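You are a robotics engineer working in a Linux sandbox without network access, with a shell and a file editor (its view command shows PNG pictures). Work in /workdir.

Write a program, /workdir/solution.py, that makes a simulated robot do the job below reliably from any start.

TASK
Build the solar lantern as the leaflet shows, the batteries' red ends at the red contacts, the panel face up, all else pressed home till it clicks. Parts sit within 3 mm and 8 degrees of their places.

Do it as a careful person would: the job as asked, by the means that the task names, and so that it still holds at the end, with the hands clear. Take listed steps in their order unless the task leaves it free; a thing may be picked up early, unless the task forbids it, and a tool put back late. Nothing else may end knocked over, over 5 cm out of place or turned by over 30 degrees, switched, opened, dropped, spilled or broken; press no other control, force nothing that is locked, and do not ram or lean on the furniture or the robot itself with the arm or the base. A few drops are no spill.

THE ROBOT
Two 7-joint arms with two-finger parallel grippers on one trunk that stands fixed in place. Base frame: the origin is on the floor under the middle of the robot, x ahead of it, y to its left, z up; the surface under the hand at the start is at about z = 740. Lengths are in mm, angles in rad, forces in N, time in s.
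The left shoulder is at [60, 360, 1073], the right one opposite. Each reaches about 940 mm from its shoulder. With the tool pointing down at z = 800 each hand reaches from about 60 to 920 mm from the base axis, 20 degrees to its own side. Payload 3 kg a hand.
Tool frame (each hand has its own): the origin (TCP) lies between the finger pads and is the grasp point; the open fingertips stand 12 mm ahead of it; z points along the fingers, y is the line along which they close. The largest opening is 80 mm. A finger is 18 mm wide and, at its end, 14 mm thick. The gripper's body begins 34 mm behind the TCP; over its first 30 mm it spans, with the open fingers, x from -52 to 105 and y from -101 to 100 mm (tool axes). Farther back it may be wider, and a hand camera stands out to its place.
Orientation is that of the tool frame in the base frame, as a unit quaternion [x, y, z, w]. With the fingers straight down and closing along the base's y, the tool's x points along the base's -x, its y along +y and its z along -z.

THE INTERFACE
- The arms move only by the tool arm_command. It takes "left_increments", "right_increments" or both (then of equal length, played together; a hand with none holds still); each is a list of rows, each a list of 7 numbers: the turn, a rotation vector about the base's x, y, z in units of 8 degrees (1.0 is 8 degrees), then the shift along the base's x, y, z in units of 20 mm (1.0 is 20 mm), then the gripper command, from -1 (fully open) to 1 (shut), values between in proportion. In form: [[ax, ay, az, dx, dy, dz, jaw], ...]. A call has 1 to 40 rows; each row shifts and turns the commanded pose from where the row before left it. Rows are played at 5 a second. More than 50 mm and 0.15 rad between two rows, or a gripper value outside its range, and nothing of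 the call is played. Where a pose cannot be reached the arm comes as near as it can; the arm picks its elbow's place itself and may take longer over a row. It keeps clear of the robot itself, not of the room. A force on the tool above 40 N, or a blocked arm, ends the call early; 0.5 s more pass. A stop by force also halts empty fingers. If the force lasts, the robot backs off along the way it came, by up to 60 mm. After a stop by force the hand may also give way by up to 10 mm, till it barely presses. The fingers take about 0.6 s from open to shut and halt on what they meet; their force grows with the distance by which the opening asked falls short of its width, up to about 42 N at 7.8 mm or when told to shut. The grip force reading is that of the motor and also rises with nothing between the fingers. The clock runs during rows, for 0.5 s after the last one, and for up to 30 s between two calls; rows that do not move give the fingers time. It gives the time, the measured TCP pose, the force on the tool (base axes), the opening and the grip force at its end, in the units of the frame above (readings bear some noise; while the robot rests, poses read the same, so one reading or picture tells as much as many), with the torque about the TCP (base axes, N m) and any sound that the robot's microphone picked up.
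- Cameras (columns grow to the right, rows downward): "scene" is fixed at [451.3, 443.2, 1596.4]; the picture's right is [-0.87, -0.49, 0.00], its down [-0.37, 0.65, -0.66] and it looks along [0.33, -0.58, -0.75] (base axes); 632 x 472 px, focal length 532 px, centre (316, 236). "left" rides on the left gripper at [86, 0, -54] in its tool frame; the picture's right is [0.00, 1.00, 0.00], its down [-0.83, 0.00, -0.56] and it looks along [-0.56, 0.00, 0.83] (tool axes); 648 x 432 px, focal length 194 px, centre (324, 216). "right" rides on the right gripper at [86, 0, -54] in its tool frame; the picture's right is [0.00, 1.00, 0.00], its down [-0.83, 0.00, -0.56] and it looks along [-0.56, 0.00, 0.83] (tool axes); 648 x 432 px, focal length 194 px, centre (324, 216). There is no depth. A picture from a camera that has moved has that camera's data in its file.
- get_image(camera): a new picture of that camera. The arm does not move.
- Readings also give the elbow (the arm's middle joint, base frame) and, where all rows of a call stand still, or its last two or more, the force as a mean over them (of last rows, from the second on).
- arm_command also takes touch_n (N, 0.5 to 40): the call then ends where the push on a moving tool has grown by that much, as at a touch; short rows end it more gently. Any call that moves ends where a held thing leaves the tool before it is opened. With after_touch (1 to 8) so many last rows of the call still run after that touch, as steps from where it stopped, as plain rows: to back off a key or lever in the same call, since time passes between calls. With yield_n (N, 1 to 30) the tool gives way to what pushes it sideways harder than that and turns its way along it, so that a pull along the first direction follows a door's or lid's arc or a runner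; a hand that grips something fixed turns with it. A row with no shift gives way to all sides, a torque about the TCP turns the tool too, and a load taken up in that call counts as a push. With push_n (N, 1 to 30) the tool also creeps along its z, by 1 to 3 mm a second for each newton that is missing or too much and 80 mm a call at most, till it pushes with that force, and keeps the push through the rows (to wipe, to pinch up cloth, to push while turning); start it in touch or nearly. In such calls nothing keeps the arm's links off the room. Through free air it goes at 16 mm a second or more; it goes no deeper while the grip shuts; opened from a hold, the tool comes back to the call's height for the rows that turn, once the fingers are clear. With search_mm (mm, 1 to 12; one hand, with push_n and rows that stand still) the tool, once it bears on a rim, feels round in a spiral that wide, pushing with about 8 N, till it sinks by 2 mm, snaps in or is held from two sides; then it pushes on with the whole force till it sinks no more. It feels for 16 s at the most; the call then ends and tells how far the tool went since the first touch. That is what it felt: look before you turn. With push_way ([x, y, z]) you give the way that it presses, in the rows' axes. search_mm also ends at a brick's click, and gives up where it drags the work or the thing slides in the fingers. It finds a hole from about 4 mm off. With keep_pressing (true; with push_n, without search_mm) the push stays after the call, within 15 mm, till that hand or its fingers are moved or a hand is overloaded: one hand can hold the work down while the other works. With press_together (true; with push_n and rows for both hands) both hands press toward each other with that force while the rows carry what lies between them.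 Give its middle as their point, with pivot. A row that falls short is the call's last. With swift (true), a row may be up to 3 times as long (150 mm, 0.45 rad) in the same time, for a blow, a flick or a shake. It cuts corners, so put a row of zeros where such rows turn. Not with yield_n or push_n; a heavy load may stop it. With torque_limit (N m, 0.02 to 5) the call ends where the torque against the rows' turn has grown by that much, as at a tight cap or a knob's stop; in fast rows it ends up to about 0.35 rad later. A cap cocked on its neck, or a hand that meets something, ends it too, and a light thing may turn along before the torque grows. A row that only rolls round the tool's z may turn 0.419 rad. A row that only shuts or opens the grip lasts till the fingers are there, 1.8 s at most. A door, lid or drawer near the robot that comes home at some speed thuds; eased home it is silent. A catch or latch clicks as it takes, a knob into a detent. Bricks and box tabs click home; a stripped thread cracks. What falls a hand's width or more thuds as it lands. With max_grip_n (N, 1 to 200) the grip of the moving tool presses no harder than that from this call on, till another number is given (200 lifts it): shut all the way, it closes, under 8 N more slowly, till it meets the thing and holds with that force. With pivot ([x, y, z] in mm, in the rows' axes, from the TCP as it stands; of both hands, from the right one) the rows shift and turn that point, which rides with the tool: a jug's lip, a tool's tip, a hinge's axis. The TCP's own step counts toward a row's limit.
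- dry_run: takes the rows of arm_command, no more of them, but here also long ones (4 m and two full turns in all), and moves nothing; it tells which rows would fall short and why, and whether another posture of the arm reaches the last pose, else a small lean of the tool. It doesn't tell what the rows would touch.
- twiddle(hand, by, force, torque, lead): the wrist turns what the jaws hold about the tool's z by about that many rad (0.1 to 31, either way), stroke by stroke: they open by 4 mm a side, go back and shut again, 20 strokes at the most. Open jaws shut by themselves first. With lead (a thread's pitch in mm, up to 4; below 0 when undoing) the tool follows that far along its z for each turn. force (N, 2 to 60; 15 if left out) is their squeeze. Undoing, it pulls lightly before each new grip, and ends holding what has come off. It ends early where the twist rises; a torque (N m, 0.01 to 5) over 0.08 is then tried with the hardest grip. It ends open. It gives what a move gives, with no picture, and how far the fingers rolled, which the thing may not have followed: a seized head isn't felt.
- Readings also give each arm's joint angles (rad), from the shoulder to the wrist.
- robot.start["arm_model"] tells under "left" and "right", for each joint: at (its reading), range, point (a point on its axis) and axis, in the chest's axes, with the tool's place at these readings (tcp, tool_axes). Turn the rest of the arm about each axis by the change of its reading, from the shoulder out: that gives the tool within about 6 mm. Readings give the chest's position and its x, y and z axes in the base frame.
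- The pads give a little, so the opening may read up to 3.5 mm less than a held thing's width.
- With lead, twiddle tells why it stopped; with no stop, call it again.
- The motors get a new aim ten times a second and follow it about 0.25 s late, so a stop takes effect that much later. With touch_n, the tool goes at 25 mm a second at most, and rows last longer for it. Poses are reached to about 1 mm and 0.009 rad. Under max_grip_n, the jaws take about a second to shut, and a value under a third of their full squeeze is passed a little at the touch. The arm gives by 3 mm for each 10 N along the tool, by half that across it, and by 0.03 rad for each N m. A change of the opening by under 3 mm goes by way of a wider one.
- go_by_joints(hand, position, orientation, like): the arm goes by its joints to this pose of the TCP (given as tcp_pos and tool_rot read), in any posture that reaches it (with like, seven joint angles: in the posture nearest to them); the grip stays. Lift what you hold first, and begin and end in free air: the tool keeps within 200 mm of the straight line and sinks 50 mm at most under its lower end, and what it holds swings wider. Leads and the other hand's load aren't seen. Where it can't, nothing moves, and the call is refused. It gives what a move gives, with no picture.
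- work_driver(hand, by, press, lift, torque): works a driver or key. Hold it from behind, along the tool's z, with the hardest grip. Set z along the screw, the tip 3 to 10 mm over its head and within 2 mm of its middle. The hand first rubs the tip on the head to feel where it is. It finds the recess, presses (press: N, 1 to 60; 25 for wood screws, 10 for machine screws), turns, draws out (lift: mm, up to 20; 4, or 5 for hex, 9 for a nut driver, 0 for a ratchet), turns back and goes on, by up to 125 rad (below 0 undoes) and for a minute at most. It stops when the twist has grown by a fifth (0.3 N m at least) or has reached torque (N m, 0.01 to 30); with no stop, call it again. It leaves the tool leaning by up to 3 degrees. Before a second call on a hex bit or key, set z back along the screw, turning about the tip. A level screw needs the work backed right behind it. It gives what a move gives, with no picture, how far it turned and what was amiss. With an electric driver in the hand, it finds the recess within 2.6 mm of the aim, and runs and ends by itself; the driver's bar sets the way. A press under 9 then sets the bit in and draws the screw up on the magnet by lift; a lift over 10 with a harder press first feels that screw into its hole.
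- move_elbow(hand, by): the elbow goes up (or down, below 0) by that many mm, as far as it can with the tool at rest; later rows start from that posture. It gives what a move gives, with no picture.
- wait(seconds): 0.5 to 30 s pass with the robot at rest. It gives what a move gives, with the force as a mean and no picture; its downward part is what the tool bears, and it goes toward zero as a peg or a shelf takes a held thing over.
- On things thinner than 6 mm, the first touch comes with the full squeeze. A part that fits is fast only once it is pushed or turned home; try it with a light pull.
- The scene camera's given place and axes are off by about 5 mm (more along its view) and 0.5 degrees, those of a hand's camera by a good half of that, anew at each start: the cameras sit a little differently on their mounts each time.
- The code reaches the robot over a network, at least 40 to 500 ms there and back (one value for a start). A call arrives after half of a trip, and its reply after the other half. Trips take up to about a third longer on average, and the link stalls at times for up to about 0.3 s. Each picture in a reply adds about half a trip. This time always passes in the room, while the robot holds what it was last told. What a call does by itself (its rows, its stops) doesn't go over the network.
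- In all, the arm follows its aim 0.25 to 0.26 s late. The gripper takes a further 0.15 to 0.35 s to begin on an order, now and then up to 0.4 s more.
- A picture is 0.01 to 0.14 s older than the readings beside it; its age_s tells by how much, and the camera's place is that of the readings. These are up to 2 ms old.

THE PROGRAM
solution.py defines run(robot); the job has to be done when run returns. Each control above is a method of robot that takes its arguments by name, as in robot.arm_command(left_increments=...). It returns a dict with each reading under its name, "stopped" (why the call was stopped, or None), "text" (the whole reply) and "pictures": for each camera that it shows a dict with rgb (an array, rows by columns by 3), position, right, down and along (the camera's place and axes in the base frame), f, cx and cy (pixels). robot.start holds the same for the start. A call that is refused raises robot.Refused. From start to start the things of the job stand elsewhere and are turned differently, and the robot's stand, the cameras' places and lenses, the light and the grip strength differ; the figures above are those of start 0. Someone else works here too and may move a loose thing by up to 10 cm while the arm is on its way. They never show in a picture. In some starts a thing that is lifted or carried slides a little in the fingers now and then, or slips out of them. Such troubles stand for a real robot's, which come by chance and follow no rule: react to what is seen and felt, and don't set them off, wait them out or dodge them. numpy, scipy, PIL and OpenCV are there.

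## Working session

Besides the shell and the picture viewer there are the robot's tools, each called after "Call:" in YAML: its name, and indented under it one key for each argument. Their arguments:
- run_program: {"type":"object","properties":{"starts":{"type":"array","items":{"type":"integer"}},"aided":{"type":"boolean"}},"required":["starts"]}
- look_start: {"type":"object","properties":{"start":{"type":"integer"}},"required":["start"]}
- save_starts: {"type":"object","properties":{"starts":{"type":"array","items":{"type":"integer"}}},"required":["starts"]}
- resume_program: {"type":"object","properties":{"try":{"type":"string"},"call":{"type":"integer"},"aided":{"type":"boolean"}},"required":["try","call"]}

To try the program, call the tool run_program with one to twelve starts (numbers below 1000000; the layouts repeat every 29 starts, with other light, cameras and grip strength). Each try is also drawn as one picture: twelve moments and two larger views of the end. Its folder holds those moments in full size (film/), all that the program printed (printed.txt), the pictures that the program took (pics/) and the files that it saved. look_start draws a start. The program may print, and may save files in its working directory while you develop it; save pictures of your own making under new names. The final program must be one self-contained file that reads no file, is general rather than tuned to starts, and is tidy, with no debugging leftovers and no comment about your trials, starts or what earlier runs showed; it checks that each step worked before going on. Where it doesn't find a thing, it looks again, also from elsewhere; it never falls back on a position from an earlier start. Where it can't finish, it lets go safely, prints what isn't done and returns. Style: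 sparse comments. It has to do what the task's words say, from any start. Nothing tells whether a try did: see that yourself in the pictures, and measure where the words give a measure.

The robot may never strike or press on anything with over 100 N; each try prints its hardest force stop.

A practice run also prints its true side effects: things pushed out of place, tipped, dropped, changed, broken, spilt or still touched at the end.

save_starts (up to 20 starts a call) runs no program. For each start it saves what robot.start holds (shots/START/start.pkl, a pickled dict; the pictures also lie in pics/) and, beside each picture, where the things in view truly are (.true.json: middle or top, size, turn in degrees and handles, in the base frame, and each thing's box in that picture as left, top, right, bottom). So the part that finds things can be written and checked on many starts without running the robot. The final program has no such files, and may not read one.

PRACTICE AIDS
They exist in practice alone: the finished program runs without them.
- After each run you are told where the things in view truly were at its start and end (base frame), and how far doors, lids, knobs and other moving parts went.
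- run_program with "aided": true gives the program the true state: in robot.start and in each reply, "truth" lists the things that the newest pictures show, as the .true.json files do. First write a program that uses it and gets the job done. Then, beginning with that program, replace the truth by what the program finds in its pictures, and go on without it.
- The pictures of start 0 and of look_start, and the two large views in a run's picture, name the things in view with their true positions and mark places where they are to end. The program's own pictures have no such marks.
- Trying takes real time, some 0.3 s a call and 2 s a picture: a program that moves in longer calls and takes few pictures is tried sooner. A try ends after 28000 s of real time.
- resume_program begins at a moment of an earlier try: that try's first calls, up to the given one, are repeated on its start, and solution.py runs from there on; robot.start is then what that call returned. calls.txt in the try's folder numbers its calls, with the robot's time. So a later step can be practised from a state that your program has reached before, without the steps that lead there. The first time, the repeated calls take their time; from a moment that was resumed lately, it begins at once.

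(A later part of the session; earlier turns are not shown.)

```bash
cd /workdir && cat src/c_vision.py
```

```text
# ---------------------------------------------------------------- seeing

MOUNT = pose((86, 0, -54), (0, -34.25, 0)) @ spin(90)
LAST_ROW = 358
FLAT = (20, 20, 0.01, 0.01, 0.01, 20)
STILL = np.zeros((1, 3))


def ramp(v, lo, hi):
    return np.clip((v - lo) / (hi - lo), 0, 1)


class Camera:
    """What is learnt of a hand's camera: the error of its mount and the table's tint in it."""

    def __init__(self):
        self.fix, self.offset, self.count, self.tint = np.eye(4), np.zeros(3), 0, None


class Picture:
    def __init__(self, camera, shot, tcp, robot):
        self.camera, self.robot, self.f = camera, robot, shot['f']
        self.centre = np.array([shot['cx'], shot['cy']]) - 0.5
        self.given = pose(shot['position'])
        axes = np.stack([shot['right'], shot['down'], shot['along']], 1)
        self.given[:3, :3] = Rotation.from_matrix(axes).as_matrix()
        camera.count += 1
        camera.offset += (tcp - (self.given @ inv(MOUNT))[:3, 3] - camera.offset) / camera.count
        self.image = cv2.GaussianBlur(shot['rgb'][:LAST_ROW, :, :3].astype(np.float32), (0, 0), 0.6)
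        self.size = np.array(self.image.shape[1::-1])
        self.maps = self.colour_maps()

    @property
    def T(self):
        T = self.given @ self.camera.fix
        T[:3, 3] += self.camera.offset
        return T

    @property
    def eye(self):
        return self.T[:3, 3]

    def project(self, points):
        q = apply(inv(self.T), points)
        return q[..., :2] / np.maximum(q[..., 2:], 1) * self.f + self.centre

    def rays(self, uv):
        return np.c_[(uv - self.centre) / self.f, np.ones(len(uv))] @ self.T[:3, :3].T

    def inside(self, uv, margin=0):
        return ((uv >= margin) & (uv <= self.size - 1 - margin)).all(-1)

    def colour_maps(self):
        """How far each pixel is of each colour, judged against the table's own colour."""
        log = np.log(self.image + 4)
        tone = np.stack([log[..., 0] - log[..., 1], log[..., 2] - log[..., 1]], -1)
        light = log.mean(2)
        x, y = np.mgrid[545:900:6, -520:320:6].reshape(2, -1)
        uv = self.project(np.c_[x, y, 0 * x + TABLE])
        u, v = np.round(uv[self.inside(uv)]).astype(int).T
        if self.camera.tint is None:
            self.camera.tint = np.median(tone[v, u], 0)
        tint, level = self.camera.tint, np.median(light)
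        for _ in range(3):
            wood = np.linalg.norm(tone[v, u] - tint, axis=1) < 0.04
            if wood.sum() > 50:
                tint, level = np.median(tone[v, u][wood], 0), np.median(light[v, u][wood])
        a, b = np.moveaxis(tone - tint, 2, 0)
        maps = np.zeros((ANY + 1,) + a.shape, np.float32)
        maps[GREEN] = ramp(-a, 0.13, 0.28) * ramp(-b, -0.14, -0.04)
        maps[GOLD] = ramp(-b, 0.1, 0.3) * ramp(a, -0.2, -0.05) * ramp(-b - a, -0.1, 0.05)
        maps[RED] = ramp(a, 0.15, 0.4) * (1 - maps[GOLD])
        maps[BLUE] = ramp(b, 0.2, 0.3) * ramp(-a, 0.06, 0.12)
        plain = 1 - maps.max(0)
        maps[DARK] = plain * ramp(level - light, 0.45, 0.8)
        maps[PALE] = plain * ramp(b, 0.035, 0.075) * ramp(light - level, -1.1, -0.7)
        maps[WOOD] = np.clip(1 - maps.sum(0), 0, 1)
        return maps

    def read(self, colours, points):
        uv = self.project(points)
        u, v = np.moveaxis(np.clip(np.round(uv), 0, self.size - 1).astype(int), -1, 0)
        return np.where(self.inside(uv), self.maps[colours, v, u], 0.4)

    def hidden(self, points, others):
        return (self.robot.grown(2) + others.grown(0.7)).cast(self.eye, points)[0] < 0.99


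def likeness(solids, key, pictures, others, shifts=STILL, count=800):
    """How well the colours agree with the solids at each shift, and how much of them is in view."""
    agree, area = np.zeros((ANY + 1, len(shifts))), np.zeros(ANY + 1)
    share = 0
    for pic in pictures:
        eye = pic.eye
        uv = pic.project(solids.grown(5).corners())
        lo, hi = np.maximum(uv.min(0), -250), np.minimum(uv.max(0), pic.size + 250)
        if (hi < np.maximum(lo + 2, 0)).any() or (lo > pic.size).any():
            continue
        step = max(1.0, np.sqrt((hi - lo).prod() / count))
        uv = np.mgrid[lo[0]:hi[0]:step, lo[1]:hi[1]:step].reshape(2, -1).T
        rays = pic.rays(uv)
        outer = solids.grown(5).cast(eye, eye + rays)[0]
        uv, rays, outer = (a[np.isfinite(outer)] for a in (uv, rays, outer))
        depth, colour = solids.cast(eye, eye + rays)
        colour[(colour == BLUE) & (unit(rays)[:, 2] > -0.35)] = ANY  # glass mirrors the room at a low angle
        skin = np.isfinite(depth)
        points = eye + rays * np.where(skin, depth, outer)[:, None]
        seen = pic.inside(uv) & ~pic.hidden(points, others)
        halo = seen & np.isinf(solids.grown(1).cast(eye, points)[0]) & ~np.isin(others.cast(eye, points)[1], (key, ANY))
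        share = max(share, (seen & skin).sum() / max(skin.sum(), 1))
        use = seen & skin & (colour != ANY) | halo
        values = pic.read(np.where(skin, colour, key)[use], points[use] + shifts[:, None])
        for c in np.unique(colour[use]):
            agree[c] += values[:, colour[use] == c].sum(1) * step ** 2
            area[c] += (colour[use] == c).sum() * step ** 2
    if not area[1:].any():
        return np.zeros(len(shifts)), 0
    mean = agree / np.maximum(area, 1e-9)[:, None]
    weight = np.sqrt(area[1:])
    return weight @ mean[1:] / weight.sum() * (1 - 0.8 * mean[WOOD]), share


def outline(solids, eye, step):
    """Points and directions along the solids' edges, and along the rods' sides as the eye sees them."""
    points, ways = [], []
    for T, half, is_rod in zip(solids.T, solids.half, solids.rod):
        if is_rod:
            a = np.linspace(0, 2 * np.pi, int(np.clip(2 * np.pi * half[0] / step, 8, 24)), endpoint=False)
            for end in (1, -1) if half[2] > 0.5 else (1,):
                points.append(apply(T, np.c_[np.cos(a), np.sin(a), 0 * a + end] * half))
                ways.append(np.c_[-np.sin(a), np.cos(a), 0 * a] @ T[:3, :3].T)
            o = (eye - T[:3, 3]) @ T[:3, :3]
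            a = np.arctan2(o[1], o[0]) + np.array([1, -1]) * np.arccos(min(1, half[0] / (np.hypot(*o[:2]) + 1e-9)))
            lines = [(2, np.c_[np.cos(a), np.sin(a), 0 * a])]
        else:
            lines = [(k, np.insert(SIGNS, k, 0, axis=1)) for k in range(3)]
        for k, starts in lines:
            along = np.linspace(-1, 1, int(min(2 * half[k] / step + 0.65, 30)) + 2)[1:-1]
            q = (starts[:, None] + along[:, None] * np.eye(3)[k]).reshape(-1, 3)
            points.append(apply(T, q * half))
            ways.append(np.tile(T[:3, k], (len(q), 1)))
    return np.concatenate(points), np.concatenate(ways)


def clear_edges(solids, pic, others):
    """The edge points that the picture should show plainly, their normals in it, and on which side the open air is."""
    eye = pic.eye
    points, ways = outline(solids, eye, 3.5 * np.linalg.norm(solids.T[0, :3, 3] - eye) / pic.f)
    uv = pic.project(points)
    keep = pic.inside(uv, 5) & (solids.grown(-0.04).cast(eye, points)[0] > 0.9995) & ~pic.hidden(points, others)
    points, ways, uv = points[keep], ways[keep], uv[keep]
    normals = unit(pic.project(points + 0.1 * ways) - uv)[:, ::-1] * (1, -1)
    depth = apply(inv(pic.T), points)[:, 2:]
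    (t1, c1), (t2, c2), (_, w1), (_, w2) = (
        solids.cast(eye, eye + pic.rays(uv + s * normals) * depth) for s in (0.8, -0.8, 3.5, -3.5))
    crease = (np.abs(1 / t1 + 1 / t2 - 2) > 0.4 / pic.f) & (w1 == c1) & (w2 == c2) & (c1 != WOOD)
    keep = (c1 != c2) | crease
    return points[keep], uv[keep], normals[keep], (1.0 * np.isinf(t1) - np.isinf(t2))[keep]


def find_edges(pic, uv, normals, radius):
    """The offset along each normal to a strong edge near by, and that edge's strength."""
    s = np.arange(-radius - 1, radius + 1.01, 0.25)
    profile = 0
    for side in (-0.7, 0, 0.7):
        q = uv[:, None] + s[:, None] * normals[:, None] + side * (normals[:, None, ::-1] * (1, -1))
        profile = profile + cv2.remap(pic.image, q.astype(np.float32), None, cv2.INTER_CUBIC) / 3
    slope, s = np.linalg.norm(profile[:, 4:] - profile[:, :-4], axis=2), s[2:-2]
    peak = np.zeros(slope.shape, bool)
    peak[:, 1:-1] = (slope[:, 1:-1] >= slope[:, 2:]) & (slope[:, 1:-1] > slope[:, :-2])
    i = np.clip((slope * peak * np.exp(-0.5 * (s / radius) ** 2)).argmax(1), 1, len(s) - 2)
    k = np.arange(len(uv))
    a, b, c = slope[k, i - 1], slope[k, i], slope[k, i + 1]
    return s[i] + 0.25 * np.clip(0.5 * (a - c) / (a - 2 * b + c - 1e-9), -1, 1), b * peak[k, i]


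def fit(things, pictures, others, spread=FLAT, frame=None, camera=None, radii=(4, 2.5, 1.5, 1.5), leeway=1e-3):
    """Moves the things (and corrects the camera, if given) till their edges match the pictures.

    spread tells how far a thing may shift and turn along the frame's axes and about its origin.
    With leeway it may seem a little fatter or nearer in each picture, so that depth comes from crossing views.
    """
    n = 6 * len(things)
    prior = 1 / np.r_[np.tile(spread, len(things)), (3, 3, 3, 0.6, 0.6, 0.6) if camera else np.full(6, 1e-3),
                      leeway * np.tile((0.5, 0.03), len(pictures))] ** 2
    gone = np.zeros(len(prior))
    if camera:
        gone[n:n + 6] = np.r_[camera.fix[:3, 3], turn_between(np.eye(4), camera.fix)]
    axes = np.eye(3) if frame is None else frame[:3, :3]
    for radius in radii:
        pivots = [t.middle() if frame is None else frame[:3, 3] for t in things]
        rows, offsets = [np.zeros((0, len(prior)))], [np.zeros(0)]
        for (k, thing), (j, pic) in itertools.product(enumerate(things), enumerate(pictures)):
            screens = join(t.solids() for t in things if t is not thing) + others
            points, uv, normals, air = clear_edges(thing.solids(), pic, screens)
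            if not len(points):
                continue
            offset, strength = find_edges(pic, uv, normals, radius)
            q = apply(inv(pic.T), points)
            g = np.c_[normals, -(normals * q[:, :2]).sum(1) / q[:, 2]] * pic.f / q[:, 2:]
            way = g @ pic.T[:3, :3].T
            J = np.zeros((len(q), len(prior)))
            J[:, 6 * k:6 * k + 6] = np.c_[way @ axes, np.radians(np.cross(points - pivots[k], way) @ axes)]
            J[:, n:n + 6] = -np.c_[g, np.radians(np.cross(q, g))]
            J[:, n + 6 + 2 * j:n + 8 + 2 * j] = np.c_[air, way @ (thing.middle() - pic.eye)]
            rows.append(J[strength > 6])
            offsets.append(offset[strength > 6])
        J, offset, step = np.vstack(rows), np.concatenate(offsets), np.zeros(len(prior))
        for scale in (radius, radius / 2, radius / 3, radius / 4, radius / 4):
            weighted = J.T / (1 + ((offset - J @ step) / scale) ** 2)
            step = np.linalg.solve(weighted @ J + np.diag(prior), weighted @ offset - prior * gone)
        gone[:n + 6] += step[:n + 6]
        for thing, pivot, x in zip(things, pivots, step[:n].reshape(-1, 6)):
            thing.put(shifted(turned(thing.T, axes @ x[3:], pivot), axes @ x[:3]))
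        if camera:
            camera.fix = camera.fix @ pose(step[n:n + 3], step[n + 3:n + 6])


def edges_met(solids, pictures, others):
    """The share of the edges that the pictures show where they should be."""
    met = []
    for pic in pictures:
        _, uv, normals, _ = clear_edges(solids, pic, others)
        if len(uv):
            offset, strength = find_edges(pic, uv, normals, 1.5)
            met += list((np.abs(offset) < 0.8) & (strength > 6))
    return sum(met) / max(len(met), 12)


def square(reach, step):
    g = np.arange(-round(reach / step), round(reach / step) + 1) * step
    return np.array([(x, y, 0.0) for x in g for y in g])


def cube(reach, step):
    return np.concatenate([square(reach, step) + dz * UP for dz in np.unique(square(reach, step))])


def best_near(thing, guesses, pictures, others, shifts, rays=800):
    """The likeness and pose of the best match among the guesses and their shifts."""
    best, solids = (0, guesses[0]), thing.solids(np.eye(4))
    for guess in guesses:
        score, share = likeness(solids.moved(guess), thing.kind.key, pictures, others, shifts, rays)
        score = score * min(1, share / 0.5) - 1e-4 * np.linalg.norm(shifts, axis=1)
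        if score.max() > best[0]:
            best = (score.max(), shifted(guess, shifts[score.argmax()]))
    return best


def settle(thing, pictures, others, reach=8, spread=FLAT):
    """Fits a thing that is about where it is thought to be; returns how sure the match is."""
    yaws = (0, -4, 4, -8, 8) if thing.kind.period or thing.T[2, 2] < 0.5 else (0,)
    guesses = [turned(thing.T, yaw * UP, thing.middle()) for yaw in yaws]
    thing.put(best_near(thing, guesses, pictures, others, square(reach, reach / 5))[1])
    fit([thing], pictures, others, spread)
    score, share = likeness(thing.solids(), thing.kind.key, pictures, others)
    return score[0] * min(1, share / 0.3) * min(1, 0.4 + edges_met(thing.solids(), pictures, others))


def sureness(thing, pictures, others):
    """How well a thing's colours and edges agree with the pictures; each that shows enough of it counts alike."""
    solids = thing.solids()
    scores, shares = zip(*(likeness(solids, thing.kind.key, [pic], others) for pic in pictures))
    scores = [(score[0] + edges_met(solids, [pic], others)) / 2 for score, pic in zip(scores, pictures)]
    return np.average(scores, weights=np.minimum(shares, 0.3) + 1e-6)


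def in_fingers(part, holder, pictures, others):
    """Fits a held part, which may have slid or swung between the pads; returns how sure the match is."""
    axes, before, rough = holder[:3, :3], part.T, []
    pads = box(DARK, 9, part.kind.width / 2, (-6, 12)).moved(holder)
    coarse, fine = (square(*size)[:, (0, 2, 1)] @ axes.T for size in ((14, 14), (7, 1.75)))
    for swing, slide in itertools.product(np.arange(-30, 31, 3 if part.kind is POST else 7.5), coarse):
        T = shifted(turned(before, swing * axes[:, 1], holder[:3, 3]), slide)
        solids = part.solids(T)
        score = sum(likeness(solids, part.kind.key, [pic], others, fine, 250)[0] for pic in pictures)
        T = shifted(T, fine[score.argmax()])
        rough.append((score.max() * (part.solids(T).gap(pads) < 1), T))
    best = (-1, before)
    for T in [before] + [T for _, T in sorted(rough, key=lambda r: -r[0])[:5]]:
        part.put(T)
        for _ in range(1 if T is before else 2):
            fit([part], pictures, others, (1.5, 0.7, 1.5, 0.4, 2, 0.4), holder, leeway=1)
        sure = sureness(part, pictures, others) + 0.04 * (T is before)
        if sure > best[0] and (T is before or part.solids().gap(pads) < 0):
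            best = (sure, part.T)
    part.put(best[1])
    return best[0]


def on_table(points):
    return (np.abs(points[..., :2] - (790, -100)) < (270, 520)).all(-1)


def seeds(colour, height, pictures, others, cell=50):
    """Places where unexplained pixels of a colour lie, each with the picture that shows most of them."""
    found = {}
    for pic in pictures:
        v, u = np.nonzero(pic.maps[colour, ::2, ::2] > 0.5)
        rays = pic.rays(2.0 * np.c_[u, v])
        rays = rays[rays[:, 2] < -0.25]
        points = pic.eye + rays * ((height - pic.eye[2]) / rays[:, 2:])
        points = points[on_table(points)]
        t, behind = others.grown(4).cast(pic.eye, points)
        points = points[(t > 0.95) & ~np.isin(behind, (colour, ANY)) & np.isinf(pic.robot.grown(3).cast(pic.eye, points)[0])]
        cells, counts = np.unique(np.round(points[:, :2] / cell).astype(int), axis=0, return_counts=True)
        for c, count in zip(map(tuple, cells), counts):
            if count >= 3 and count > found.get(c, (0,))[0]:
                found[c] = (count, pic)
    return [(np.array(c) * cell, pic) for c, (_, pic) in found.items()]


def hunt(thing, lies, pictures, others, reach=np.inf):
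    """Looks within reach of its old place for a thing that lies in one of the given ways; returns how sure the find is."""
    rough, old = [], thing.middle()
    for T in lies:
        period = thing.kind.period if T[2, 2] > 0.5 else 360
        solids = thing.solids(T)
        spot = solids.T[solids.colour == thing.kind.hint, :3, 3].mean(0)
        for place, pic in seeds(thing.kind.hint, spot[2], pictures, others):
            if np.linalg.norm(place - old[:2]) > reach + 90:
                continue
            guesses = [pose(np.r_[place, spot[2]], yaw * UP) @ shifted(T, -spot) for yaw in range(0, period or 1, 15)]
            rough.append(best_near(thing, guesses, [pic], NOTHING, square(35, 7), 300) + (pic,))
    best, tried = (0, thing.T), []
    for score, T, pic in sorted(rough, key=lambda r: -r[0]):
        if len(tried) == 6 or score < 0.2:
            break
        if any(np.abs(T - other)[:3].max() < 0.1 for other in tried) or thing.solids(T).gap(others) < -12:
            continue
        tried.append(T)
        thing.put(T)
        settle(thing, [pic], others)
        sure = settle(thing, pictures, others, reach=4)
        if sure > best[0] and thing.solids().gap(others) > -4 and np.linalg.norm(thing.middle() - old) < reach:
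            best = (sure, thing.T)
    thing.put(best[1])
    return best[0]


def strays(kind, pictures, others):
    """Places in space where the pictures agree on a colour that no known thing explains; the likeliest first."""
    points = np.mgrid[520:1040:5, -600:420:5, TABLE + 2:TABLE + 160:5].reshape(3, -1).T
    votes = np.zeros(len(points))
    for pic in pictures:
        uv = np.mgrid[0:pic.size[0]:2, 0:pic.size[1]:2].reshape(2, -1).T
        rays, known = pic.rays(uv), others.grown(2) + pic.robot.grown(3)
        depth, colour = map(np.concatenate, zip(*(known.cast(pic.eye, pic.eye + r) for r in np.array_split(rays, 60))))
        table = (rays[:, 2] < 0) & on_table(pic.eye + rays * (TABLE - pic.eye[2]) / (rays[:, 2:] + 1e-9))
        shown = cv2.dilate(pic.maps[kind.hint], np.ones((3, 3)))[uv[:, 1], uv[:, 0]] > 0.5
        vote = np.where(shown, (table | np.isfinite(depth)) & ~np.isin(colour, (kind.hint, ANY)), -0.7)
        q, away = pic.project(points), apply(inv(pic.T), points)[:, 2]
        seen = np.nonzero(pic.inside(q, 1) & (away > 20))[0]
        pixel = (np.round(q[seen] / 2) @ (np.ceil(pic.size[1] / 2), 1)).astype(int)
        votes[seen] += vote[pixel] * (away[seen] < depth[pixel] + 3)
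    points, votes, places = points[votes > 1.2], votes[votes > 1.2] ** 3, []
    size = np.linalg.norm(np.ptp(kind.solids.corners(), axis=0)) / 2
    while len(points) and len(places) < 3:
        tops = points[np.argsort(-votes)[:2000:max(1, min(len(points), 2000) // 100)]]
        near = np.linalg.norm(tops[:, None] - points, axis=2) < size
        near = near[(near @ votes).argmax()]
        places.append(np.average(points[near], axis=0, weights=votes[near]))
        far = np.linalg.norm(points - places[-1], axis=1) > size + 10
        points, votes = points[far & ~near], votes[far & ~near]
    return places


def attitudes(kind):
    """Turns all round, about 15 degrees apart, without those that look alike."""
    rolls = range(0, 90, 15) if kind.period in (90, 180) else [0]
    for lean in range(0, 91 if kind is POST else 181, 15):
        for yaw in np.linspace(0, 360, max(1, round(24 * np.sin(np.radians(lean)))), endpoint=False):
            T = spin(yaw) @ pose(turn=(0, lean, 0))
            yield from [T @ inv(ON_SIDE)] if kind is BATTERY else (T @ spin(roll) for roll in rolls)


def tumbled(part, place, guesses, pictures, others):
    """Finds how a part lies about a place, in any attitude or as guessed; returns how sure the find is."""
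    middle = inv(pose(apply(inv(part.T), part.middle())))
    turns = [np.zeros(3), *np.eye(3), *-np.eye(3)]
    poses = [pose(place) @ T @ middle for T in attitudes(part.kind)]
    ranked = [best_near(part, [T], pictures, others, cube(18, 6), 120) for T in poses]
    for count, size in ((40, 9), (20, 6), (12, 4), (8, 2)):
        ranked = [best_near(part, [turned(T, size * turn, (T @ inv(middle))[:3, 3]) for turn in turns], pictures, others,
                            cube(size, size / 2), 300) for _, T in sorted(ranked, key=lambda r: -r[0])[:count]]
    best = (0, part.T)
    for T in guesses + [T for _, T in ranked]:
        part.put(T)
        for _ in range(2):
            fit([part], pictures, others, (3, 3, 3, 4, 4, 4), leeway=0.5)
        room = min(part.solids().gap(others), part.solids().lowest() - TABLE)
        sure = sureness(part, pictures, others) - 0.3 * ramp(abs(room), 2, 8)
        if sure > best[0]:
            best = (sure, part.T)
    part.put(best[1])
    return best[0]


def read_lines(panel, pictures):
    """Turns the panel's pose by a quarter if the bright lines on its face run the other way."""
    grid, contrast = square(17, 0.5) + 3 * UP, np.zeros(2)
    for pic in pictures:
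        face = cv2.remap(pic.image.mean(2), pic.project(apply(panel.T, grid)).astype(np.float32).reshape(69, 69, 2),
                         None, cv2.INTER_LINEAR)
        contrast += [np.median(np.abs(np.diff(np.median(face, axis)))) for axis in (0, 1)]
    if contrast[1] > contrast[0]:
        panel.put(panel.T @ spin(90))


def find_leaflet(pictures, others):
    """The leaflet stands at the back and faces the robot; its lower part shows against the table."""
    lower = LEAFLET.solids.T[0] @ pose((0, 0, -90))
    lower = Thing(Kind('', box(PALE, 210, 2, 62).moved(lower), PALE, 360), np.eye(4))
    guesses = [pose((x, y, TABLE), (0, 0, yaw)) for x in (870, 970) for y in (-110, 0, 110) for yaw in range(-126, -53, 6)]
    lower.put(best_near(lower, guesses, pictures, others, square(56, 8))[1])
    return settle(lower, pictures, others, reach=12), Thing(LEAFLET, lower.T)
```

```bash
cd /workdir && cat src/d_arm.py src/e_plan.py
```

```text
# ---------------------------------------------------------------- the arms

SHOULDER = {'left': np.array([60.0, 360, 1073]), 'right': np.array([60.0, -360, 1073])}
MID_TWIST = {'left': -45, 'right': 45}
PARK = {'left': (430, 420, 1010), 'right': (430, -480, 1010)}


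def tool(p, yaw=0, lean=0):
    return pose(p, yaw * UP) @ pose(turn=(0, -lean, 0)) @ DOWN


def tilt(T):
    return np.degrees(np.arccos(np.clip(-T[..., 2, 2], -1, 1)))


def heading(T):
    return np.degrees(np.arctan2(-T[..., 1, 0] - T[..., 0, 1], T[..., 1, 1] - T[..., 0, 0]))


def twist(hand, T):
    """The way from the shoulder to the tool, and the wrist's turn from the middle of its range."""
    out = T[..., :3, 3] - SHOULDER[hand]
    middle = np.degrees(np.arctan2(out[..., 1], out[..., 0])) + MID_TWIST[hand]
    return middle, wrap(heading(T) - middle)


def stretch(hand, T):
    """The distance from the shoulder to the wrist."""
    z = T[..., :3, 2]
    v = T[..., :3, 3] - 207 * z - SHOULDER[hand]
    along = (v * z).sum(-1)
    return np.hypot(along, np.linalg.norm(v - along[..., None] * z, axis=-1) - 88)


def strain(hand, T):
    """A cost of holding the tool so; inf where the arm cannot."""
    lean, reach, turn = tilt(T), stretch(hand, T), np.abs(twist(hand, T)[1])
    outward = (T[..., :2, 2] * unit((T[..., :3, 3] - SHOULDER[hand])[..., :2])).sum(-1) > 0.25
    cost = (lean / 20) ** 2 + lean / 30 + 3 * ramp(reach, 665, 712) ** 2 + 2 * ramp(turn, 100, 150) ** 2
    cost = cost + 3 * ramp(-reach, -380, -300) ** 2
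    return np.where((lean < np.where(outward, 92, 56)) & (reach > 300) & (reach < 712) & (turn < 150), cost, np.inf)


def forearm(T, elbow):
    """Roughly the room that an arm takes between its wrist and its elbow."""
    wrist = apply(T, (0, 0, -207))
    return join(box(PALE, 55, 55, 55).moved(pose(wrist + k * (elbow - wrist))) for k in (0, 0.2, 0.4, 0.6))


def between(hand, A, B, step, ease=False):
    """Poses from A to B along a line, with the wrist going the way round that it can."""
    a, b = sum(twist(hand, A)), sum(twist(hand, B))
    if abs(wrap(b - a)) < 20:
        b = a + wrap(b - a)
    start = spin(-a) @ A
    swing = turn_between(start, spin(-b) @ B)
    size = max(distance(A, B) / step, (abs(b - a) + np.linalg.norm(swing)) / 7.4)
    s = np.linspace(0, 1, int(np.ceil(size * (1.55 if ease else 1) + 1e-6)) + 1)[1:]
    poses = []
    for k in (s * s * (3 - 2 * s) if ease else s):
        poses.append(spin(a + k * (b - a)) @ pose(turn=k * swing) @ start)
        poses[-1][:3, 3] = A[:3, 3] + k * (B[:3, 3] - A[:3, 3])
    return poses


class Link:
    """The robot, its newest readings, and how often a joint was heard to snap shut or pop open."""

    def __init__(self, robot):
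        self.robot, self.state, self.snaps, self.pops = robot, dict(robot.start), 0, 0

    def call(self, control, **arguments):
        try:
            reply = getattr(self.robot, control)(**arguments)
        except self.robot.Refused as refusal:
            raise Trouble(f'{control} was refused: {refusal}') from refusal
        heard = str(reply.get('heard'))
        self.snaps += heard.count('snap') + heard.count('click')
        self.pops += heard.count('pop')
        if control != 'dry_run':
            self.state.update(reply)
        return reply


class Arm:
    def __init__(self, link, hand):
        self.link, self.hand, self.state = link, hand, link.state
        self.camera, self.aim, self.doubt = Camera(), self.T, 1.0
        self.opening = min(80.0, self.width)
        self.held = self.grasp = None
        self.posture = self.state[hand + '_joint angles']

    @property
    def T(self):
        T = pose(self.state[self.hand + '_tcp_pos'])
        T[:3, :3] = Rotation.from_quat(self.state[self.hand + '_tool_rot']).as_matrix()
        return T

    @property
    def width(self):
        return self.state[self.hand + '_grip_width']

    def solids(self):
        return gripper(self.width).moved(self.T)

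    def rows(self, poses):
        steps = [np.r_[turn_between(A, B) / 8, (B - A)[:3, 3] / 20, 1 - self.opening / 40]
                 for A, B in zip([self.aim] + poses, poses)]
        return {self.hand + '_increments': np.array(steps).tolist()}

    def play(self, poses, **options):
        """Goes through the poses; returns why it stopped early, if it did."""
        for i in range(0, len(poses), 40):
            reply = self.link.call('arm_command', **self.rows(poses[i:i + 40]), **options)
            self.aim = poses[i:i + 40][-1]
            if reply['stopped'] or 'push_n' in options:
                self.aim, self.doubt = self.T, 3.0
            if self.held:
                self.held.put(self.T @ inv(self.grasp))
            if reply['stopped']:
                return reply['stopped']
        return None

    def route(self, goals, step, ease=True):
        return [T for A, B in zip([self.aim] + goals, goals) for T in between(self.hand, A, B, step, ease)]

    def reaches(self, goals):
        poses = self.route(goals, 90, ease=False)
        poses = poses[::-int(np.ceil(len(poses) / 40))][::-1]
        return 'fall short' not in self.link.call('dry_run', **self.rows(poses))['text']

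    def move(self, *goals, step=42):
        """Moves through free air and comes to rest."""
        stopped = self.play(self.route(list(goals), step))
        self.check_grip()
        if stopped:
            raise Trouble(f'the {self.hand} arm was stopped: {stopped}')
        if distance(self.T, self.aim) > 2.5:
            self.play([self.aim] * 2)
            self.doubt += 3.0 * (distance(self.T, self.aim) > 2.5)
        # The arm comes to rest a little beside its aim, at random; the aim is known from the mean.
        gain = self.doubt / (self.doubt + 0.3)
        self.aim, self.doubt = shifted(self.aim, gain * (self.T - self.aim)[:3, 3]), self.doubt * (1 - gain) + 0.01
        if distance(self.T, goals[-1]) > 25:
            raise Trouble(f'the {self.hand} arm fell short')

    def folded(self):
        """Whether the elbow or the forearm has swung far round."""
        return np.abs(np.subtract(self.state[self.hand + '_joint angles'], self.posture)[[2, 4]]).max() > 1.2

    def unfold(self, T):
        """Goes by the joints to a pose in free air, in the posture of the start."""
        self.link.call('go_by_joints', hand=self.hand, position=T[:3, 3].tolist(),
                       orientation=Rotation.from_matrix(T[:3, :3]).as_quat().tolist(), like=list(self.posture))
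        self.aim, self.doubt = self.T, 3.0

    def feel(self, length, force, step, way=-UP):
        """Goes along the way by length, or till it touches; returns whether it did."""
        return bool(self.play(self.route([shifted(self.aim, length * way)], step, ease=False), touch_n=force))

    def coax(self, most, way=-UP):
        """Touches ever harder till a joint snaps: a steady push would pop the joints below it."""
        snaps = self.link.snaps
        for force in (2, 2, 2.5, 2.5, 3, 3, 3, 3.5, 3.5, 4, 4, 4.5, 5, 6, 7, 8):
            if force > most or self.link.snaps > snaps or not self.feel(8, force, 0.5, way):
                break

    def push(self, force, rows):
        self.play([self.aim] * rows, push_n=force, yield_n=2, push_way=[0, 0, -1])

    def jaws(self, opening, **options):
        self.opening = opening
        return self.play([self.aim], **options)

    def lost(self):
        return self.width < self.held.kind.width - 5 or self.width < 2

    def check_grip(self):
        if self.held and self.lost():
            raise Trouble(f'the {self.held.kind.name} slipped out')


# ---------------------------------------------------------------- planning

HOVER = 70


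def grips(kind):
    """Tool poses in a part's own frame from all round, and a cost for each."""
    turns = range(0, 360, 15 if kind.round_grip else 180 if kind is BATTERY else 90)
    swings = np.array([tool((0, 0, 0), 0, lean) for lean in range(-180, 180, 5)])
    poses = [pose((0, 0, height), yaw * UP) @ swings @ pose((0, 0, -depth))
             for yaw in turns for height, depth in kind.bites]
    return np.concatenate(poses), np.tile(np.repeat(0.4 * np.arange(len(kind.bites)), len(swings)), len(turns))


def alike(kind, T):
    """All poses in which a part looks as it does in T."""
    return [T @ spin(yaw) for yaw in range(0, 360, kind.period or 15)]


def backed(T, length):
    """The tool drawn back upwards, along the faces of its pads."""
    return shifted(T, length * unit(UP - T[2, 1] * T[:3, 1]))


def crowding(T, opening, others, own):
    """A cost of going down to a tool pose; inf where the hand would touch something."""
    hand = gripper(opening)
    fingers, palm = (join(part.moved(backed(T, dz)) for dz in (0, 15, 35, HOVER)) for part in (hand[:4], hand[4:]))
    tips = min(fingers.gap(others + own, 8), fingers.lowest() - TABLE)
    rest = min(palm.gap(others, 25), palm.gap(own, 25) + 3, palm.lowest() - TABLE - 3)
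    if tips < 0.6 or rest < 5:
        return np.inf
    return 1 / tips + 15 / rest


def taking(T, part, others):
    """The cost of taking a part at a tool pose, and the opening for it."""
    kind = part.kind
    if not part.carrier and gripper(kind.width)[:4].moved(T).gap(others, 1) < 0.3:
        return np.inf, 0
    return min((crowding(T, kind.width + wide, others, part.solids()) + extra, kind.width + wide)
               for wide, extra in ((kind.wide, 0), (6, 2)))


class Plan:
    def __init__(self, cost, arm, part, grasp, opening, goal):
        self.cost, self.arm, self.part, self.grasp, self.opening, self.goal = cost, arm, part, grasp, opening, goal
        self.seat, self.origin = None, part.T


def hover(goal, others):
    """How high over its goal a part is clear of all that stands round it."""
    near = others[np.linalg.norm(others.T[:, :2, 3] - goal[:2, 3], axis=1) < 130]
    return max(50, near.highest() + 24 - goal[2, 3]) if len(near.T) else 50


def plans(arm, part, goals, others):
    """Ways for an arm to bring a part to one of the goals, the best first."""
    kind, hand, goals = part.kind, arm.hand, np.array(goals)
    grasps, costs = grips(kind)
    picks = part.T @ grasps
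    costs = costs + strain(hand, picks) + strain(hand, raised(picks, HOVER)) / 4
    costs = costs + 8 * np.abs(picks[:, 2, 1])
    keep = np.isfinite(costs) & (np.abs(picks[:, 2, 1]) < 0.75) & (picks[:, 2, 3] > TABLE + 5)
    grasps, picks, costs = grasps[keep], picks[keep], costs[keep]
    places = goals[None] @ grasps[:, None]
    costs = (costs[:, None] + strain(hand, places) + strain(hand, raised(places, max(HOVER, hover(goals[0], others)))) / 4
             + np.abs(twist(hand, places)[1] - twist(hand, picks)[1][:, None]) / 300
             + (ramp(picks[:, 0, 0], 0, 1)[:, None] + ramp(places[..., 0, 0], 0, 1)) / 3)
    found, at_pick, at_place = [], {}, {}
    for i, j in zip(*np.unravel_index(np.argsort(costs, axis=None), costs.shape)):
        if np.isinf(costs[i, j]) or len(found) >= 4 and costs[i, j] + 1.4 > found[3].cost:
            break
        if i not in at_pick:
            at_pick[i] = taking(picks[i], part, others)
        spot = tuple(np.round(places[i, j], 2).ravel() + 0.0)
        if np.isfinite(at_pick[i][0]) and spot not in at_place:
            at_place[spot] = crowding(places[i, j], kind.width + (2 if kind is BATTERY else kind.narrow + 2), others, part.solids(goals[j]))
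        cost = costs[i, j] + at_pick[i][0] + at_place.get(spot, np.inf)
        if np.isfinite(cost):
            found = sorted(found + [Plan(cost, arm, part, grasps[i], at_pick[i][1], goals[j])], key=lambda plan: plan.cost)
    return found[:4]


def thumbings(arms, part, others):
    """Arms, openings, poses and ways for pressing on a seated part from above or aslant; the best first."""
    rated, kind = [], part.kind
    styles = [(kind.top, range(-30, 31, 15), 0, -UP)]
    if kind.flank:
        styles.append((kind.flank, (-50, -55, -60, -65), 9, unit(np.array([-1.0, 0, -1]))))
    for ((opening, x, z), leans, edge, way), G in itertools.product(styles, alike(kind, part.T)):
        hand = gripper(opening)
        for T in (G @ tool((x, 0, z), 0, lean) @ pose((-edge, 0, -12)) for lean in leans):
            room = min(min(hand.moved(T @ pose((0, 0, -back))).gap(others, 12) for back in (2, 20, 40, HOVER)),
                       hand[4:].moved(T).gap(others + part.solids(), 12), hand.moved(T).lowest() - TABLE)
            rated += [(strain(arm.hand, T) + 8 / room + distance(arm.T, T) / 100 + np.linalg.norm(turn_between(arm.T, T)) / 200,
                       arm, opening, T, G[:3, :3] @ way) for arm in arms if room > 0.3]
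    return [r[1:] for r in sorted(rated, key=lambda r: r[0]) if np.isfinite(r[0])]


def passage(arm, goal, others, floor=0):
    """The lowest clear way to a tool pose: up, across and down."""
    body = gripper(max(arm.width, arm.opening))
    if arm.held:
        body = body + arm.held.solids(inv(arm.grasp))
    start = arm.aim
    lifts = sorted(itertools.product((0, 25, 50, 80, 120, 170), repeat=2), key=lambda pair: 1.2 * pair[0] + pair[1])
    for margin, (up, down) in itertools.product((22, 12, 4), lifts):
        A, B = raised(start, max(up, floor - start[2, 3])), raised(goal, max(down, floor - goal[2, 3]))
        poses = between(arm.hand, A, B, 14)
        if (stretch(arm.hand, np.array(poses)) < 716).all() and all(
                body.moved(T).gap(others, margin) >= margin and body.moved(T).lowest() > TABLE + margin for T in poses):
            return [A] * int(distance(A, start) > 0) + [B] * int(distance(B, goal) > 0) + [goal]
    return []


def viewpoints(hand, place, others):
    """A few poses from which a hand's camera sees a place from different sides."""
    rated, body = [], gripper(80)
    points = place + np.array([(x, y, 6) for x, y, _ in square(15, 15)])
    for yaw, away, height, lean in itertools.product(range(-180, 180, 15), (0, 60, 120, 200), (890, 925, 970), (0, 20, 40)):
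        T = tool(apply(pose((*place[:2], height), yaw * UP), (-away, 0, 0)), yaw, lean)
        camera = T @ MOUNT
        view = unit(place - camera[:3, 3])
        cost = strain(hand, T) / 6 + np.linalg.norm(place - camera[:3, 3]) / 100 + 3 * ramp(view[2], -0.65, -0.3)
        if np.isfinite(cost) and view @ camera[:3, 2] > 0.85 and body.moved(T).gap(others, 45) >= 45:
            rated.append((cost + 4 * (others.cast(camera[:3, 3], points)[0] < 0.95).mean(), view, T))
    chosen = []
    while rated and len(chosen) < 4:
        chosen.append(min(rated, key=lambda r: r[0] + sum(3 * ramp(r[1] @ c[1], 0.5, 1) ** 2 for c in chosen)))
        rated = [r for r in rated if r[1] @ chosen[-1][1] < 0.97]
    return sorted((T for _, _, T in chosen), key=lambda T: twist(hand, T)[1])


def lookouts(hand, part, holder, drop, screens, others):
    """Poses from which a hand's camera sees a held part from the side, now and lower by drop; the best first."""
    low, body, rated = part.middle() - drop * UP, gripper(80), []
    points = outline(part.solids(), part.middle() + 300 * holder[:3, 1], 8)[0]
    grip = gripper(part.kind.width).moved(holder)
    for yaw, away, height, lean in itertools.product(range(-120, 121, 15), (160, 200, 250, 310), (865, 900, 945), (20, 40)):
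        T = tool(apply(pose((*low[:2], height), yaw * UP), (-away, 0, 0)), yaw, lean)
        eye = apply(T, MOUNT[:3, 3])
        view = unit(low - eye)
        cost = (strain(hand, T) / 6 + np.linalg.norm(low - eye) / 100 + 4 * (1 - abs(view @ holder[:3, 1]))
                + ramp(view[2], -0.15, 0))
        if np.isfinite(cost) and unit(part.middle() - eye) @ T[:3, 2] > 0.45 and body.moved(T).gap(others, 20) >= 20:
            hidden = [((screens + grip.moved(down)).cast(eye, apply(down, points))[0] < 0.99).mean()
                      for down in (np.eye(4), pose(-drop * UP))]
            rated.append((cost + 3 * sum(hidden), len(rated), T))
    spread = []
    for _, _, T in sorted(rated):
        if all(distance(T, other) > 55 for other in spread):
            spread.append(T)
    return spread
```

```bash
cd /workdir && sed -n 1,290p src/f_job.py
```

```text
# ---------------------------------------------------------------- the job

SURVEY = {'left': (680, 80, 950), 'right': (680, -230, 950)}
LOOKOUTS = [('right', (660, -80, 960), 0), ('left', (680, 200, 960), 20), ('right', (680, -380, 960), -20),
            ('left', (720, 60, 960), -70), ('right', (720, -220, 960), 70), ('left', (560, 40, 1020), -10)]
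CRUISE = 925
SURE = 0.5


def lies(kind):
    """The ways in which a thing can lie on the table."""
    ways = [ON_SIDE] if kind is POST else [np.eye(4), ON_SIDE] if kind is SHADE else [np.eye(4)]
    return [raised(T, TABLE - kind.solids.moved(T).lowest()) for T in ways]


def new_thing(kind):
    thing = Thing(kind, raised(np.eye(4), TABLE))
    for part, place in LOADS.get(kind, []):
        Thing(part, thing.T @ place).ride(thing)
    return thing


class Job:
    def __init__(self, robot):
        self.link = Link(robot)
        self.arms = [Arm(self.link, hand) for hand in HANDS]
        self.things, self.steps = [], list(STEPS)
        self.foot = self.plan = self.astray = None

    def others(self, *things):
        left_out = [t for thing in things if thing for t in thing.family()]
        return join(t.kind.solids.moved(t.T) for t in self.things if t not in left_out)

    def partner(self, arm):
        return self.arms[arm is self.arms[0]]

    def look(self, arm):
        reply = self.link.call('get_image', camera=arm.hand)
        robot = arm.solids()[:-2] + self.partner(arm).solids()
        return Picture(arm.camera, reply['pictures'][arm.hand], arm.T[:3, 3], robot)

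    def travel(self, arm, goal, floor=0):
        way = passage(arm, goal, self.others(arm.held) + self.partner(arm).solids().grown(10), floor)
        if not way:
            raise Trouble(f'no clear way for the {arm.hand} arm')
        arm.move(*way)

    def park(self, arm):
        goal = tool(PARK[arm.hand])
        if distance(arm.T, goal) > 30:
            way = passage(arm, goal, self.others() + self.partner(arm).solids().grown(10), CRUISE)
            if way and (not arm.folded() or arm.reaches(way)):
                arm.move(*way)
            else:
                arm.play(arm.route([raised(arm.aim, max(0, 1030 - arm.aim[2, 3]))], 30))
                arm.unfold(goal)
        if arm.folded():
            arm.unfold(goal)

    # ---- finding things

    def survey(self):
        """Calibrates each hand's camera on the things in view, then finds them all."""
        pictures, found = [], {}
        kinds = (ROOF, FOOT, FRAME, REST, SHADE, LAMP, HOLDER)
        for arm in self.arms:
            self.park(self.partner(arm))
            arm.opening, views = 80, []
            for yaw in (-70, -35, 0, 35, 70):
                arm.move(tool(SURVEY[arm.hand], yaw + MID_TWIST[arm.hand] / 4))
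                views.append(self.look(arm))
            views = [views[i] for i in (2, 1, 3, 0, 4)]
            self.things = [find_leaflet(views[:1], NOTHING)[1]]
            for kind in kinds:
                thing = new_thing(kind)
                if hunt(thing, [thing.T], views[:1], self.others()) > 0.6:
                    self.things += thing.family()
            marks = [t for t in self.things[1:] if not t.carrier and np.linalg.norm(t.T[:3, 3] - views[0].eye) < 420]
            if len(marks) < 2:
                raise Trouble(f'too little in view of the {arm.hand} camera')
            for n in range(2, 6):
                fit(marks, views[:n], self.others(*marks), camera=arm.camera)
            pictures += views
            found.update((t.kind, t) for t in marks)
        self.things = [find_leaflet(pictures[::2], NOTHING)[1]] + [t for thing in found.values() for t in thing.family()]
        for kind in kinds:
            if kind not in found:
                thing = new_thing(kind)
                self.things += thing.family()
                self.search(thing, pictures[::2])
        self.foot = next(t for t in self.things if t.kind is FOOT)
        # The nearest post comes last: its seat is the easiest to fill with a post that has fallen.
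        posts = sorted((step for step in STEPS if step[0] is POST), key=lambda step: -(self.foot.T @ step[1])[0, 3])
        self.steps = [posts.pop(0) if step[0] is POST else step for step in STEPS]

    def look_round(self):
        """Yields pictures of the table from many places."""
        for hand, place, yaw in LOOKOUTS:
            arm = self.arms[HANDS.index(hand)]
            if not self.partner(arm).held:
                self.park(self.partner(arm))
                self.travel(arm, tool(place, yaw), CRUISE)
                yield self.look(arm)

    def look_at(self, place):
        """Pictures of a place from several sides."""
        arm, pictures = self.arms[int(place[1] < -50)], []
        self.park(self.partner(arm))
        if arm.folded():
            self.park(arm)
        arm.opening = 80
        for T in viewpoints(arm.hand, place, self.others()):
            way = passage(arm, T, self.others().grown(15))
            if way and arm.reaches(way):
                arm.move(*way)
                pictures.append(self.look(arm))
        return pictures

    def search(self, thing, pictures):
        """Finds a thing that stands on the table, if need be from other places."""
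        before, lie = thing.T, lies(thing.kind)[:1]
        for pic in itertools.chain(pictures[-1:], self.look_round()):
            pictures = [other for other in pictures[-5:] if other is not pic] + [pic]
            if hunt(thing, lie, pictures, self.others(thing)) > SURE:
                return
            thing.put(before)
        raise Trouble(f'cannot find the {thing.kind.name}')

    def retrieve(self, part, guesses):
        """Finds a part that has gone astray, however it lies."""
        part.ride(None)
        others, centre, best = self.others(part), np.r_[part.middle()[:2], TABLE + 20], (SURE, None, None)
        part.put(shifted(part.T, centre - part.middle()))
        for wide in (False, True):
            pictures = list(self.look_round()) if wide else self.look_at(centre)
            for place in strays(part.kind, pictures, others) if pictures else []:
                close = pictures if not wide and np.linalg.norm(place - centre) < 45 else self.look_at(place)
                if len(close) < 2:
                    continue
                place = min(strays(part.kind, close, others) or [place], key=lambda p: np.linalg.norm(p - place))
                found = [(tumbled(part, place, guesses, close, others), part.T, close)]
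                if hunt(part, lies(part.kind), close, others, reach=40):
                    found.append((sureness(part, close, others) + 0.06, part.T, close))
                best = max([best] + found, key=lambda f: f[0])
                if best[0] > 0.65:
                    break
            if best[0] > 0.65 - 0.15 * wide and best[2]:
                part.put(best[1])
                if part.kind is PANEL:
                    read_lines(part, best[2])
                return
        raise Trouble(f'cannot find the {part.kind.name}')

    def follow(self, thing, pic, least):
        """Looks for a thing that has been moved a little way; returns whether it was found."""
        before = thing.T
        found = hunt(thing, [before], [pic], self.others(thing), reach=140) > least
        if found and thing.kind.period % 360 or found and any(t.kind is LAMP for t in thing.load):
            turns = [thing.T @ spin(yaw) for yaw in range(0, 360, thing.kind.period % 360 or 90)]
            thing.put(min(turns, key=lambda T: np.linalg.norm(turn_between(T, before))))
        if not found:
            thing.put(before)
        return found

    def locate(self, thing, pic):
        """Measures a thing that should be in the picture."""
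        before = thing.T
        if thing.carrier:
            self.locate(thing.carrier, pic)
            score, share = likeness(thing.solids(), thing.kind.key, [pic], self.others(thing))
            if score[0] > SURE or share < 0.2:
                return
        elif settle(thing, [pic], self.others(thing)) > SURE:
            return
        else:
            thing.put(before)
            if self.follow(thing, pic, SURE):
                return
        if thing.kind.bites:
            self.retrieve(thing, [before])
        else:
            self.search(thing, [pic])

    def review(self, pic, wanted=None):
        """Checks that things are still where they were; returns how far the most moved one went."""
        before = [t.T for t in self.things]
        for thing in self.things:
            if thing.carrier or thing.kind is LEAFLET or wanted in thing.family() or any(thing is a.held for a in self.arms):
                continue
            score, share = likeness(thing.solids(), thing.kind.key, [pic], self.others(thing))
            if share > 0.6 and score[0] < 0.5 and np.linalg.norm(thing.T[:3, 3] - pic.eye) < 450:
                self.follow(thing, pic, max(SURE, score[0] + 0.2))
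        if wanted:
            self.locate(wanted, pic)
        return max(distance(t.T, T) for t, T in zip(self.things, before))

    # ---- choosing

    def loose(self):
        return [t for t in self.things if t.kind.bites and t.carrier is not self.foot]

    def ways(self, part, goals, without=None):
        others, T, found = self.others(part, without), part.T, []
        for part.T in [T @ OTHER_END, T] if part.kind is POST and not part.carrier else [T]:
            found += [plan for arm in self.arms for plan in plans(arm, part, goals, others)]
        return sorted(found, key=lambda plan: plan.cost)

    def free_spots(self, part, near, yaw):
        """Poses on the table with room all round."""
        others, rated = self.others(part), []
        lie = spin(yaw) @ lies(part.kind)[0]
        middle = part.solids(lie).T[:, :3, 3].mean(0) * (1, 1, 0)
        for x, y in itertools.product(range(585, 800, 30), range(-420, 330, 30)):
            T = shifted(lie, (x, y, 0) - middle)
            room = part.solids(T).gap(others, 90)
            if room > 22:
                rated.append((np.hypot(x - near[0], y - near[1]) - 3 * room, x, y, T))
        return [r[-1] for r in sorted(rated, key=lambda r: r[:3])]

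    def relays(self, part, goals):
        """Ways to set a part down where it can be taken afresh, with the cost of both legs."""
        found, T = [], part.T
        for turn in (0, 45, -45):
            for spot in self.free_spots(part, (620, goals[0][1, 3]), heading(goals[0] @ DOWN) + turn)[:16:2]:
                first = self.ways(part, alike(part.kind, spot))[:1]
                part.T = spot
                second = self.ways(part, goals)[:1] if first else []
                part.T = T
                if second:
                    first[0].cost += second[0].cost + 3
                    found += first
        return found

    def clearings(self, part, goals):
        """Ways to move a loose neighbour that is in the hand's way."""
        found = []
        for other in self.loose():
            if other.carrier or other is part or min(distance(other.T, part.T), distance(other.T, goals[0])) > 200:
                continue
            then = self.ways(part, goals, other)[:1] or self.ways(part, [raised(part.T, 60)], other)[:1]
            if not then or self.ways(part, [raised(part.T, 60)]) and not self.ways(part, goals, other):
                continue
            spots = [T for T in self.free_spots(other, other.T[:2, 3], heading(other.T @ DOWN))
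                     if min(distance(T, part.T), distance(T, goals[0])) > 170]
            for first in self.ways(other, [G for T in spots[:6] for G in alike(other.kind, T)])[:1] if spots else []:
                first.cost += then[0].cost + 5
                found.append(first)
        return found

    def choose(self, kind, seat):
        """The next move towards filling a seat."""
        goals = alike(kind, self.foot.T @ seat)
        parts = [t for t in self.loose() if t.kind is kind]
        direct = [plan for part in parts for plan in self.ways(part, goals)]
        options = list(direct)
        for plan in direct:
            plan.seat = inv(self.foot.T) @ plan.goal
        if min((plan.cost for plan in direct), default=np.inf) > 12:
            options += [plan for part in parts for plan in self.relays(part, goals) + self.clearings(part, goals)]
        for plan in sorted(options, key=lambda plan: plan.cost)[:12]:
            arm, pick, place = plan.arm, plan.origin @ plan.grasp, plan.goal @ plan.grasp
            way = [backed(pick, HOVER), pick, raised(place, HOVER), place]
            self.park(self.partner(arm))
            if arm.folded() or not arm.reaches(way):
                self.park(arm)
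                if not arm.reaches(way):
                    continue
            plan.part.T = plan.origin
            return plan
        raise Trouble(f'no way to bring the {kind.name} to its place')

    # ---- handling

    def approach(self, kind, seat):
        """Brings a hand over the part to be moved next, and sees that it is still there."""
        for _ in range(6):
            plan = self.choose(kind, seat)
            arm, part = plan.arm, plan.part
            arm.opening = plan.opening
            pick = part.T @ plan.grasp
            over = backed(pick, max(HOVER, CRUISE - 25 - pick[2, 3]))
            self.travel(arm, over, CRUISE - 25)
            if self.review(self.look(arm), part) > 6 or distance(arm.T, over) > 10:
                continue
            arm.move(backed(part.T @ plan.grasp, 38), step=25)
            before = part.T
            self.locate(part, self.look(arm))
            if distance(before, part.T) < 6 and distance(arm.T, part.T @ plan.grasp) < 50:
```

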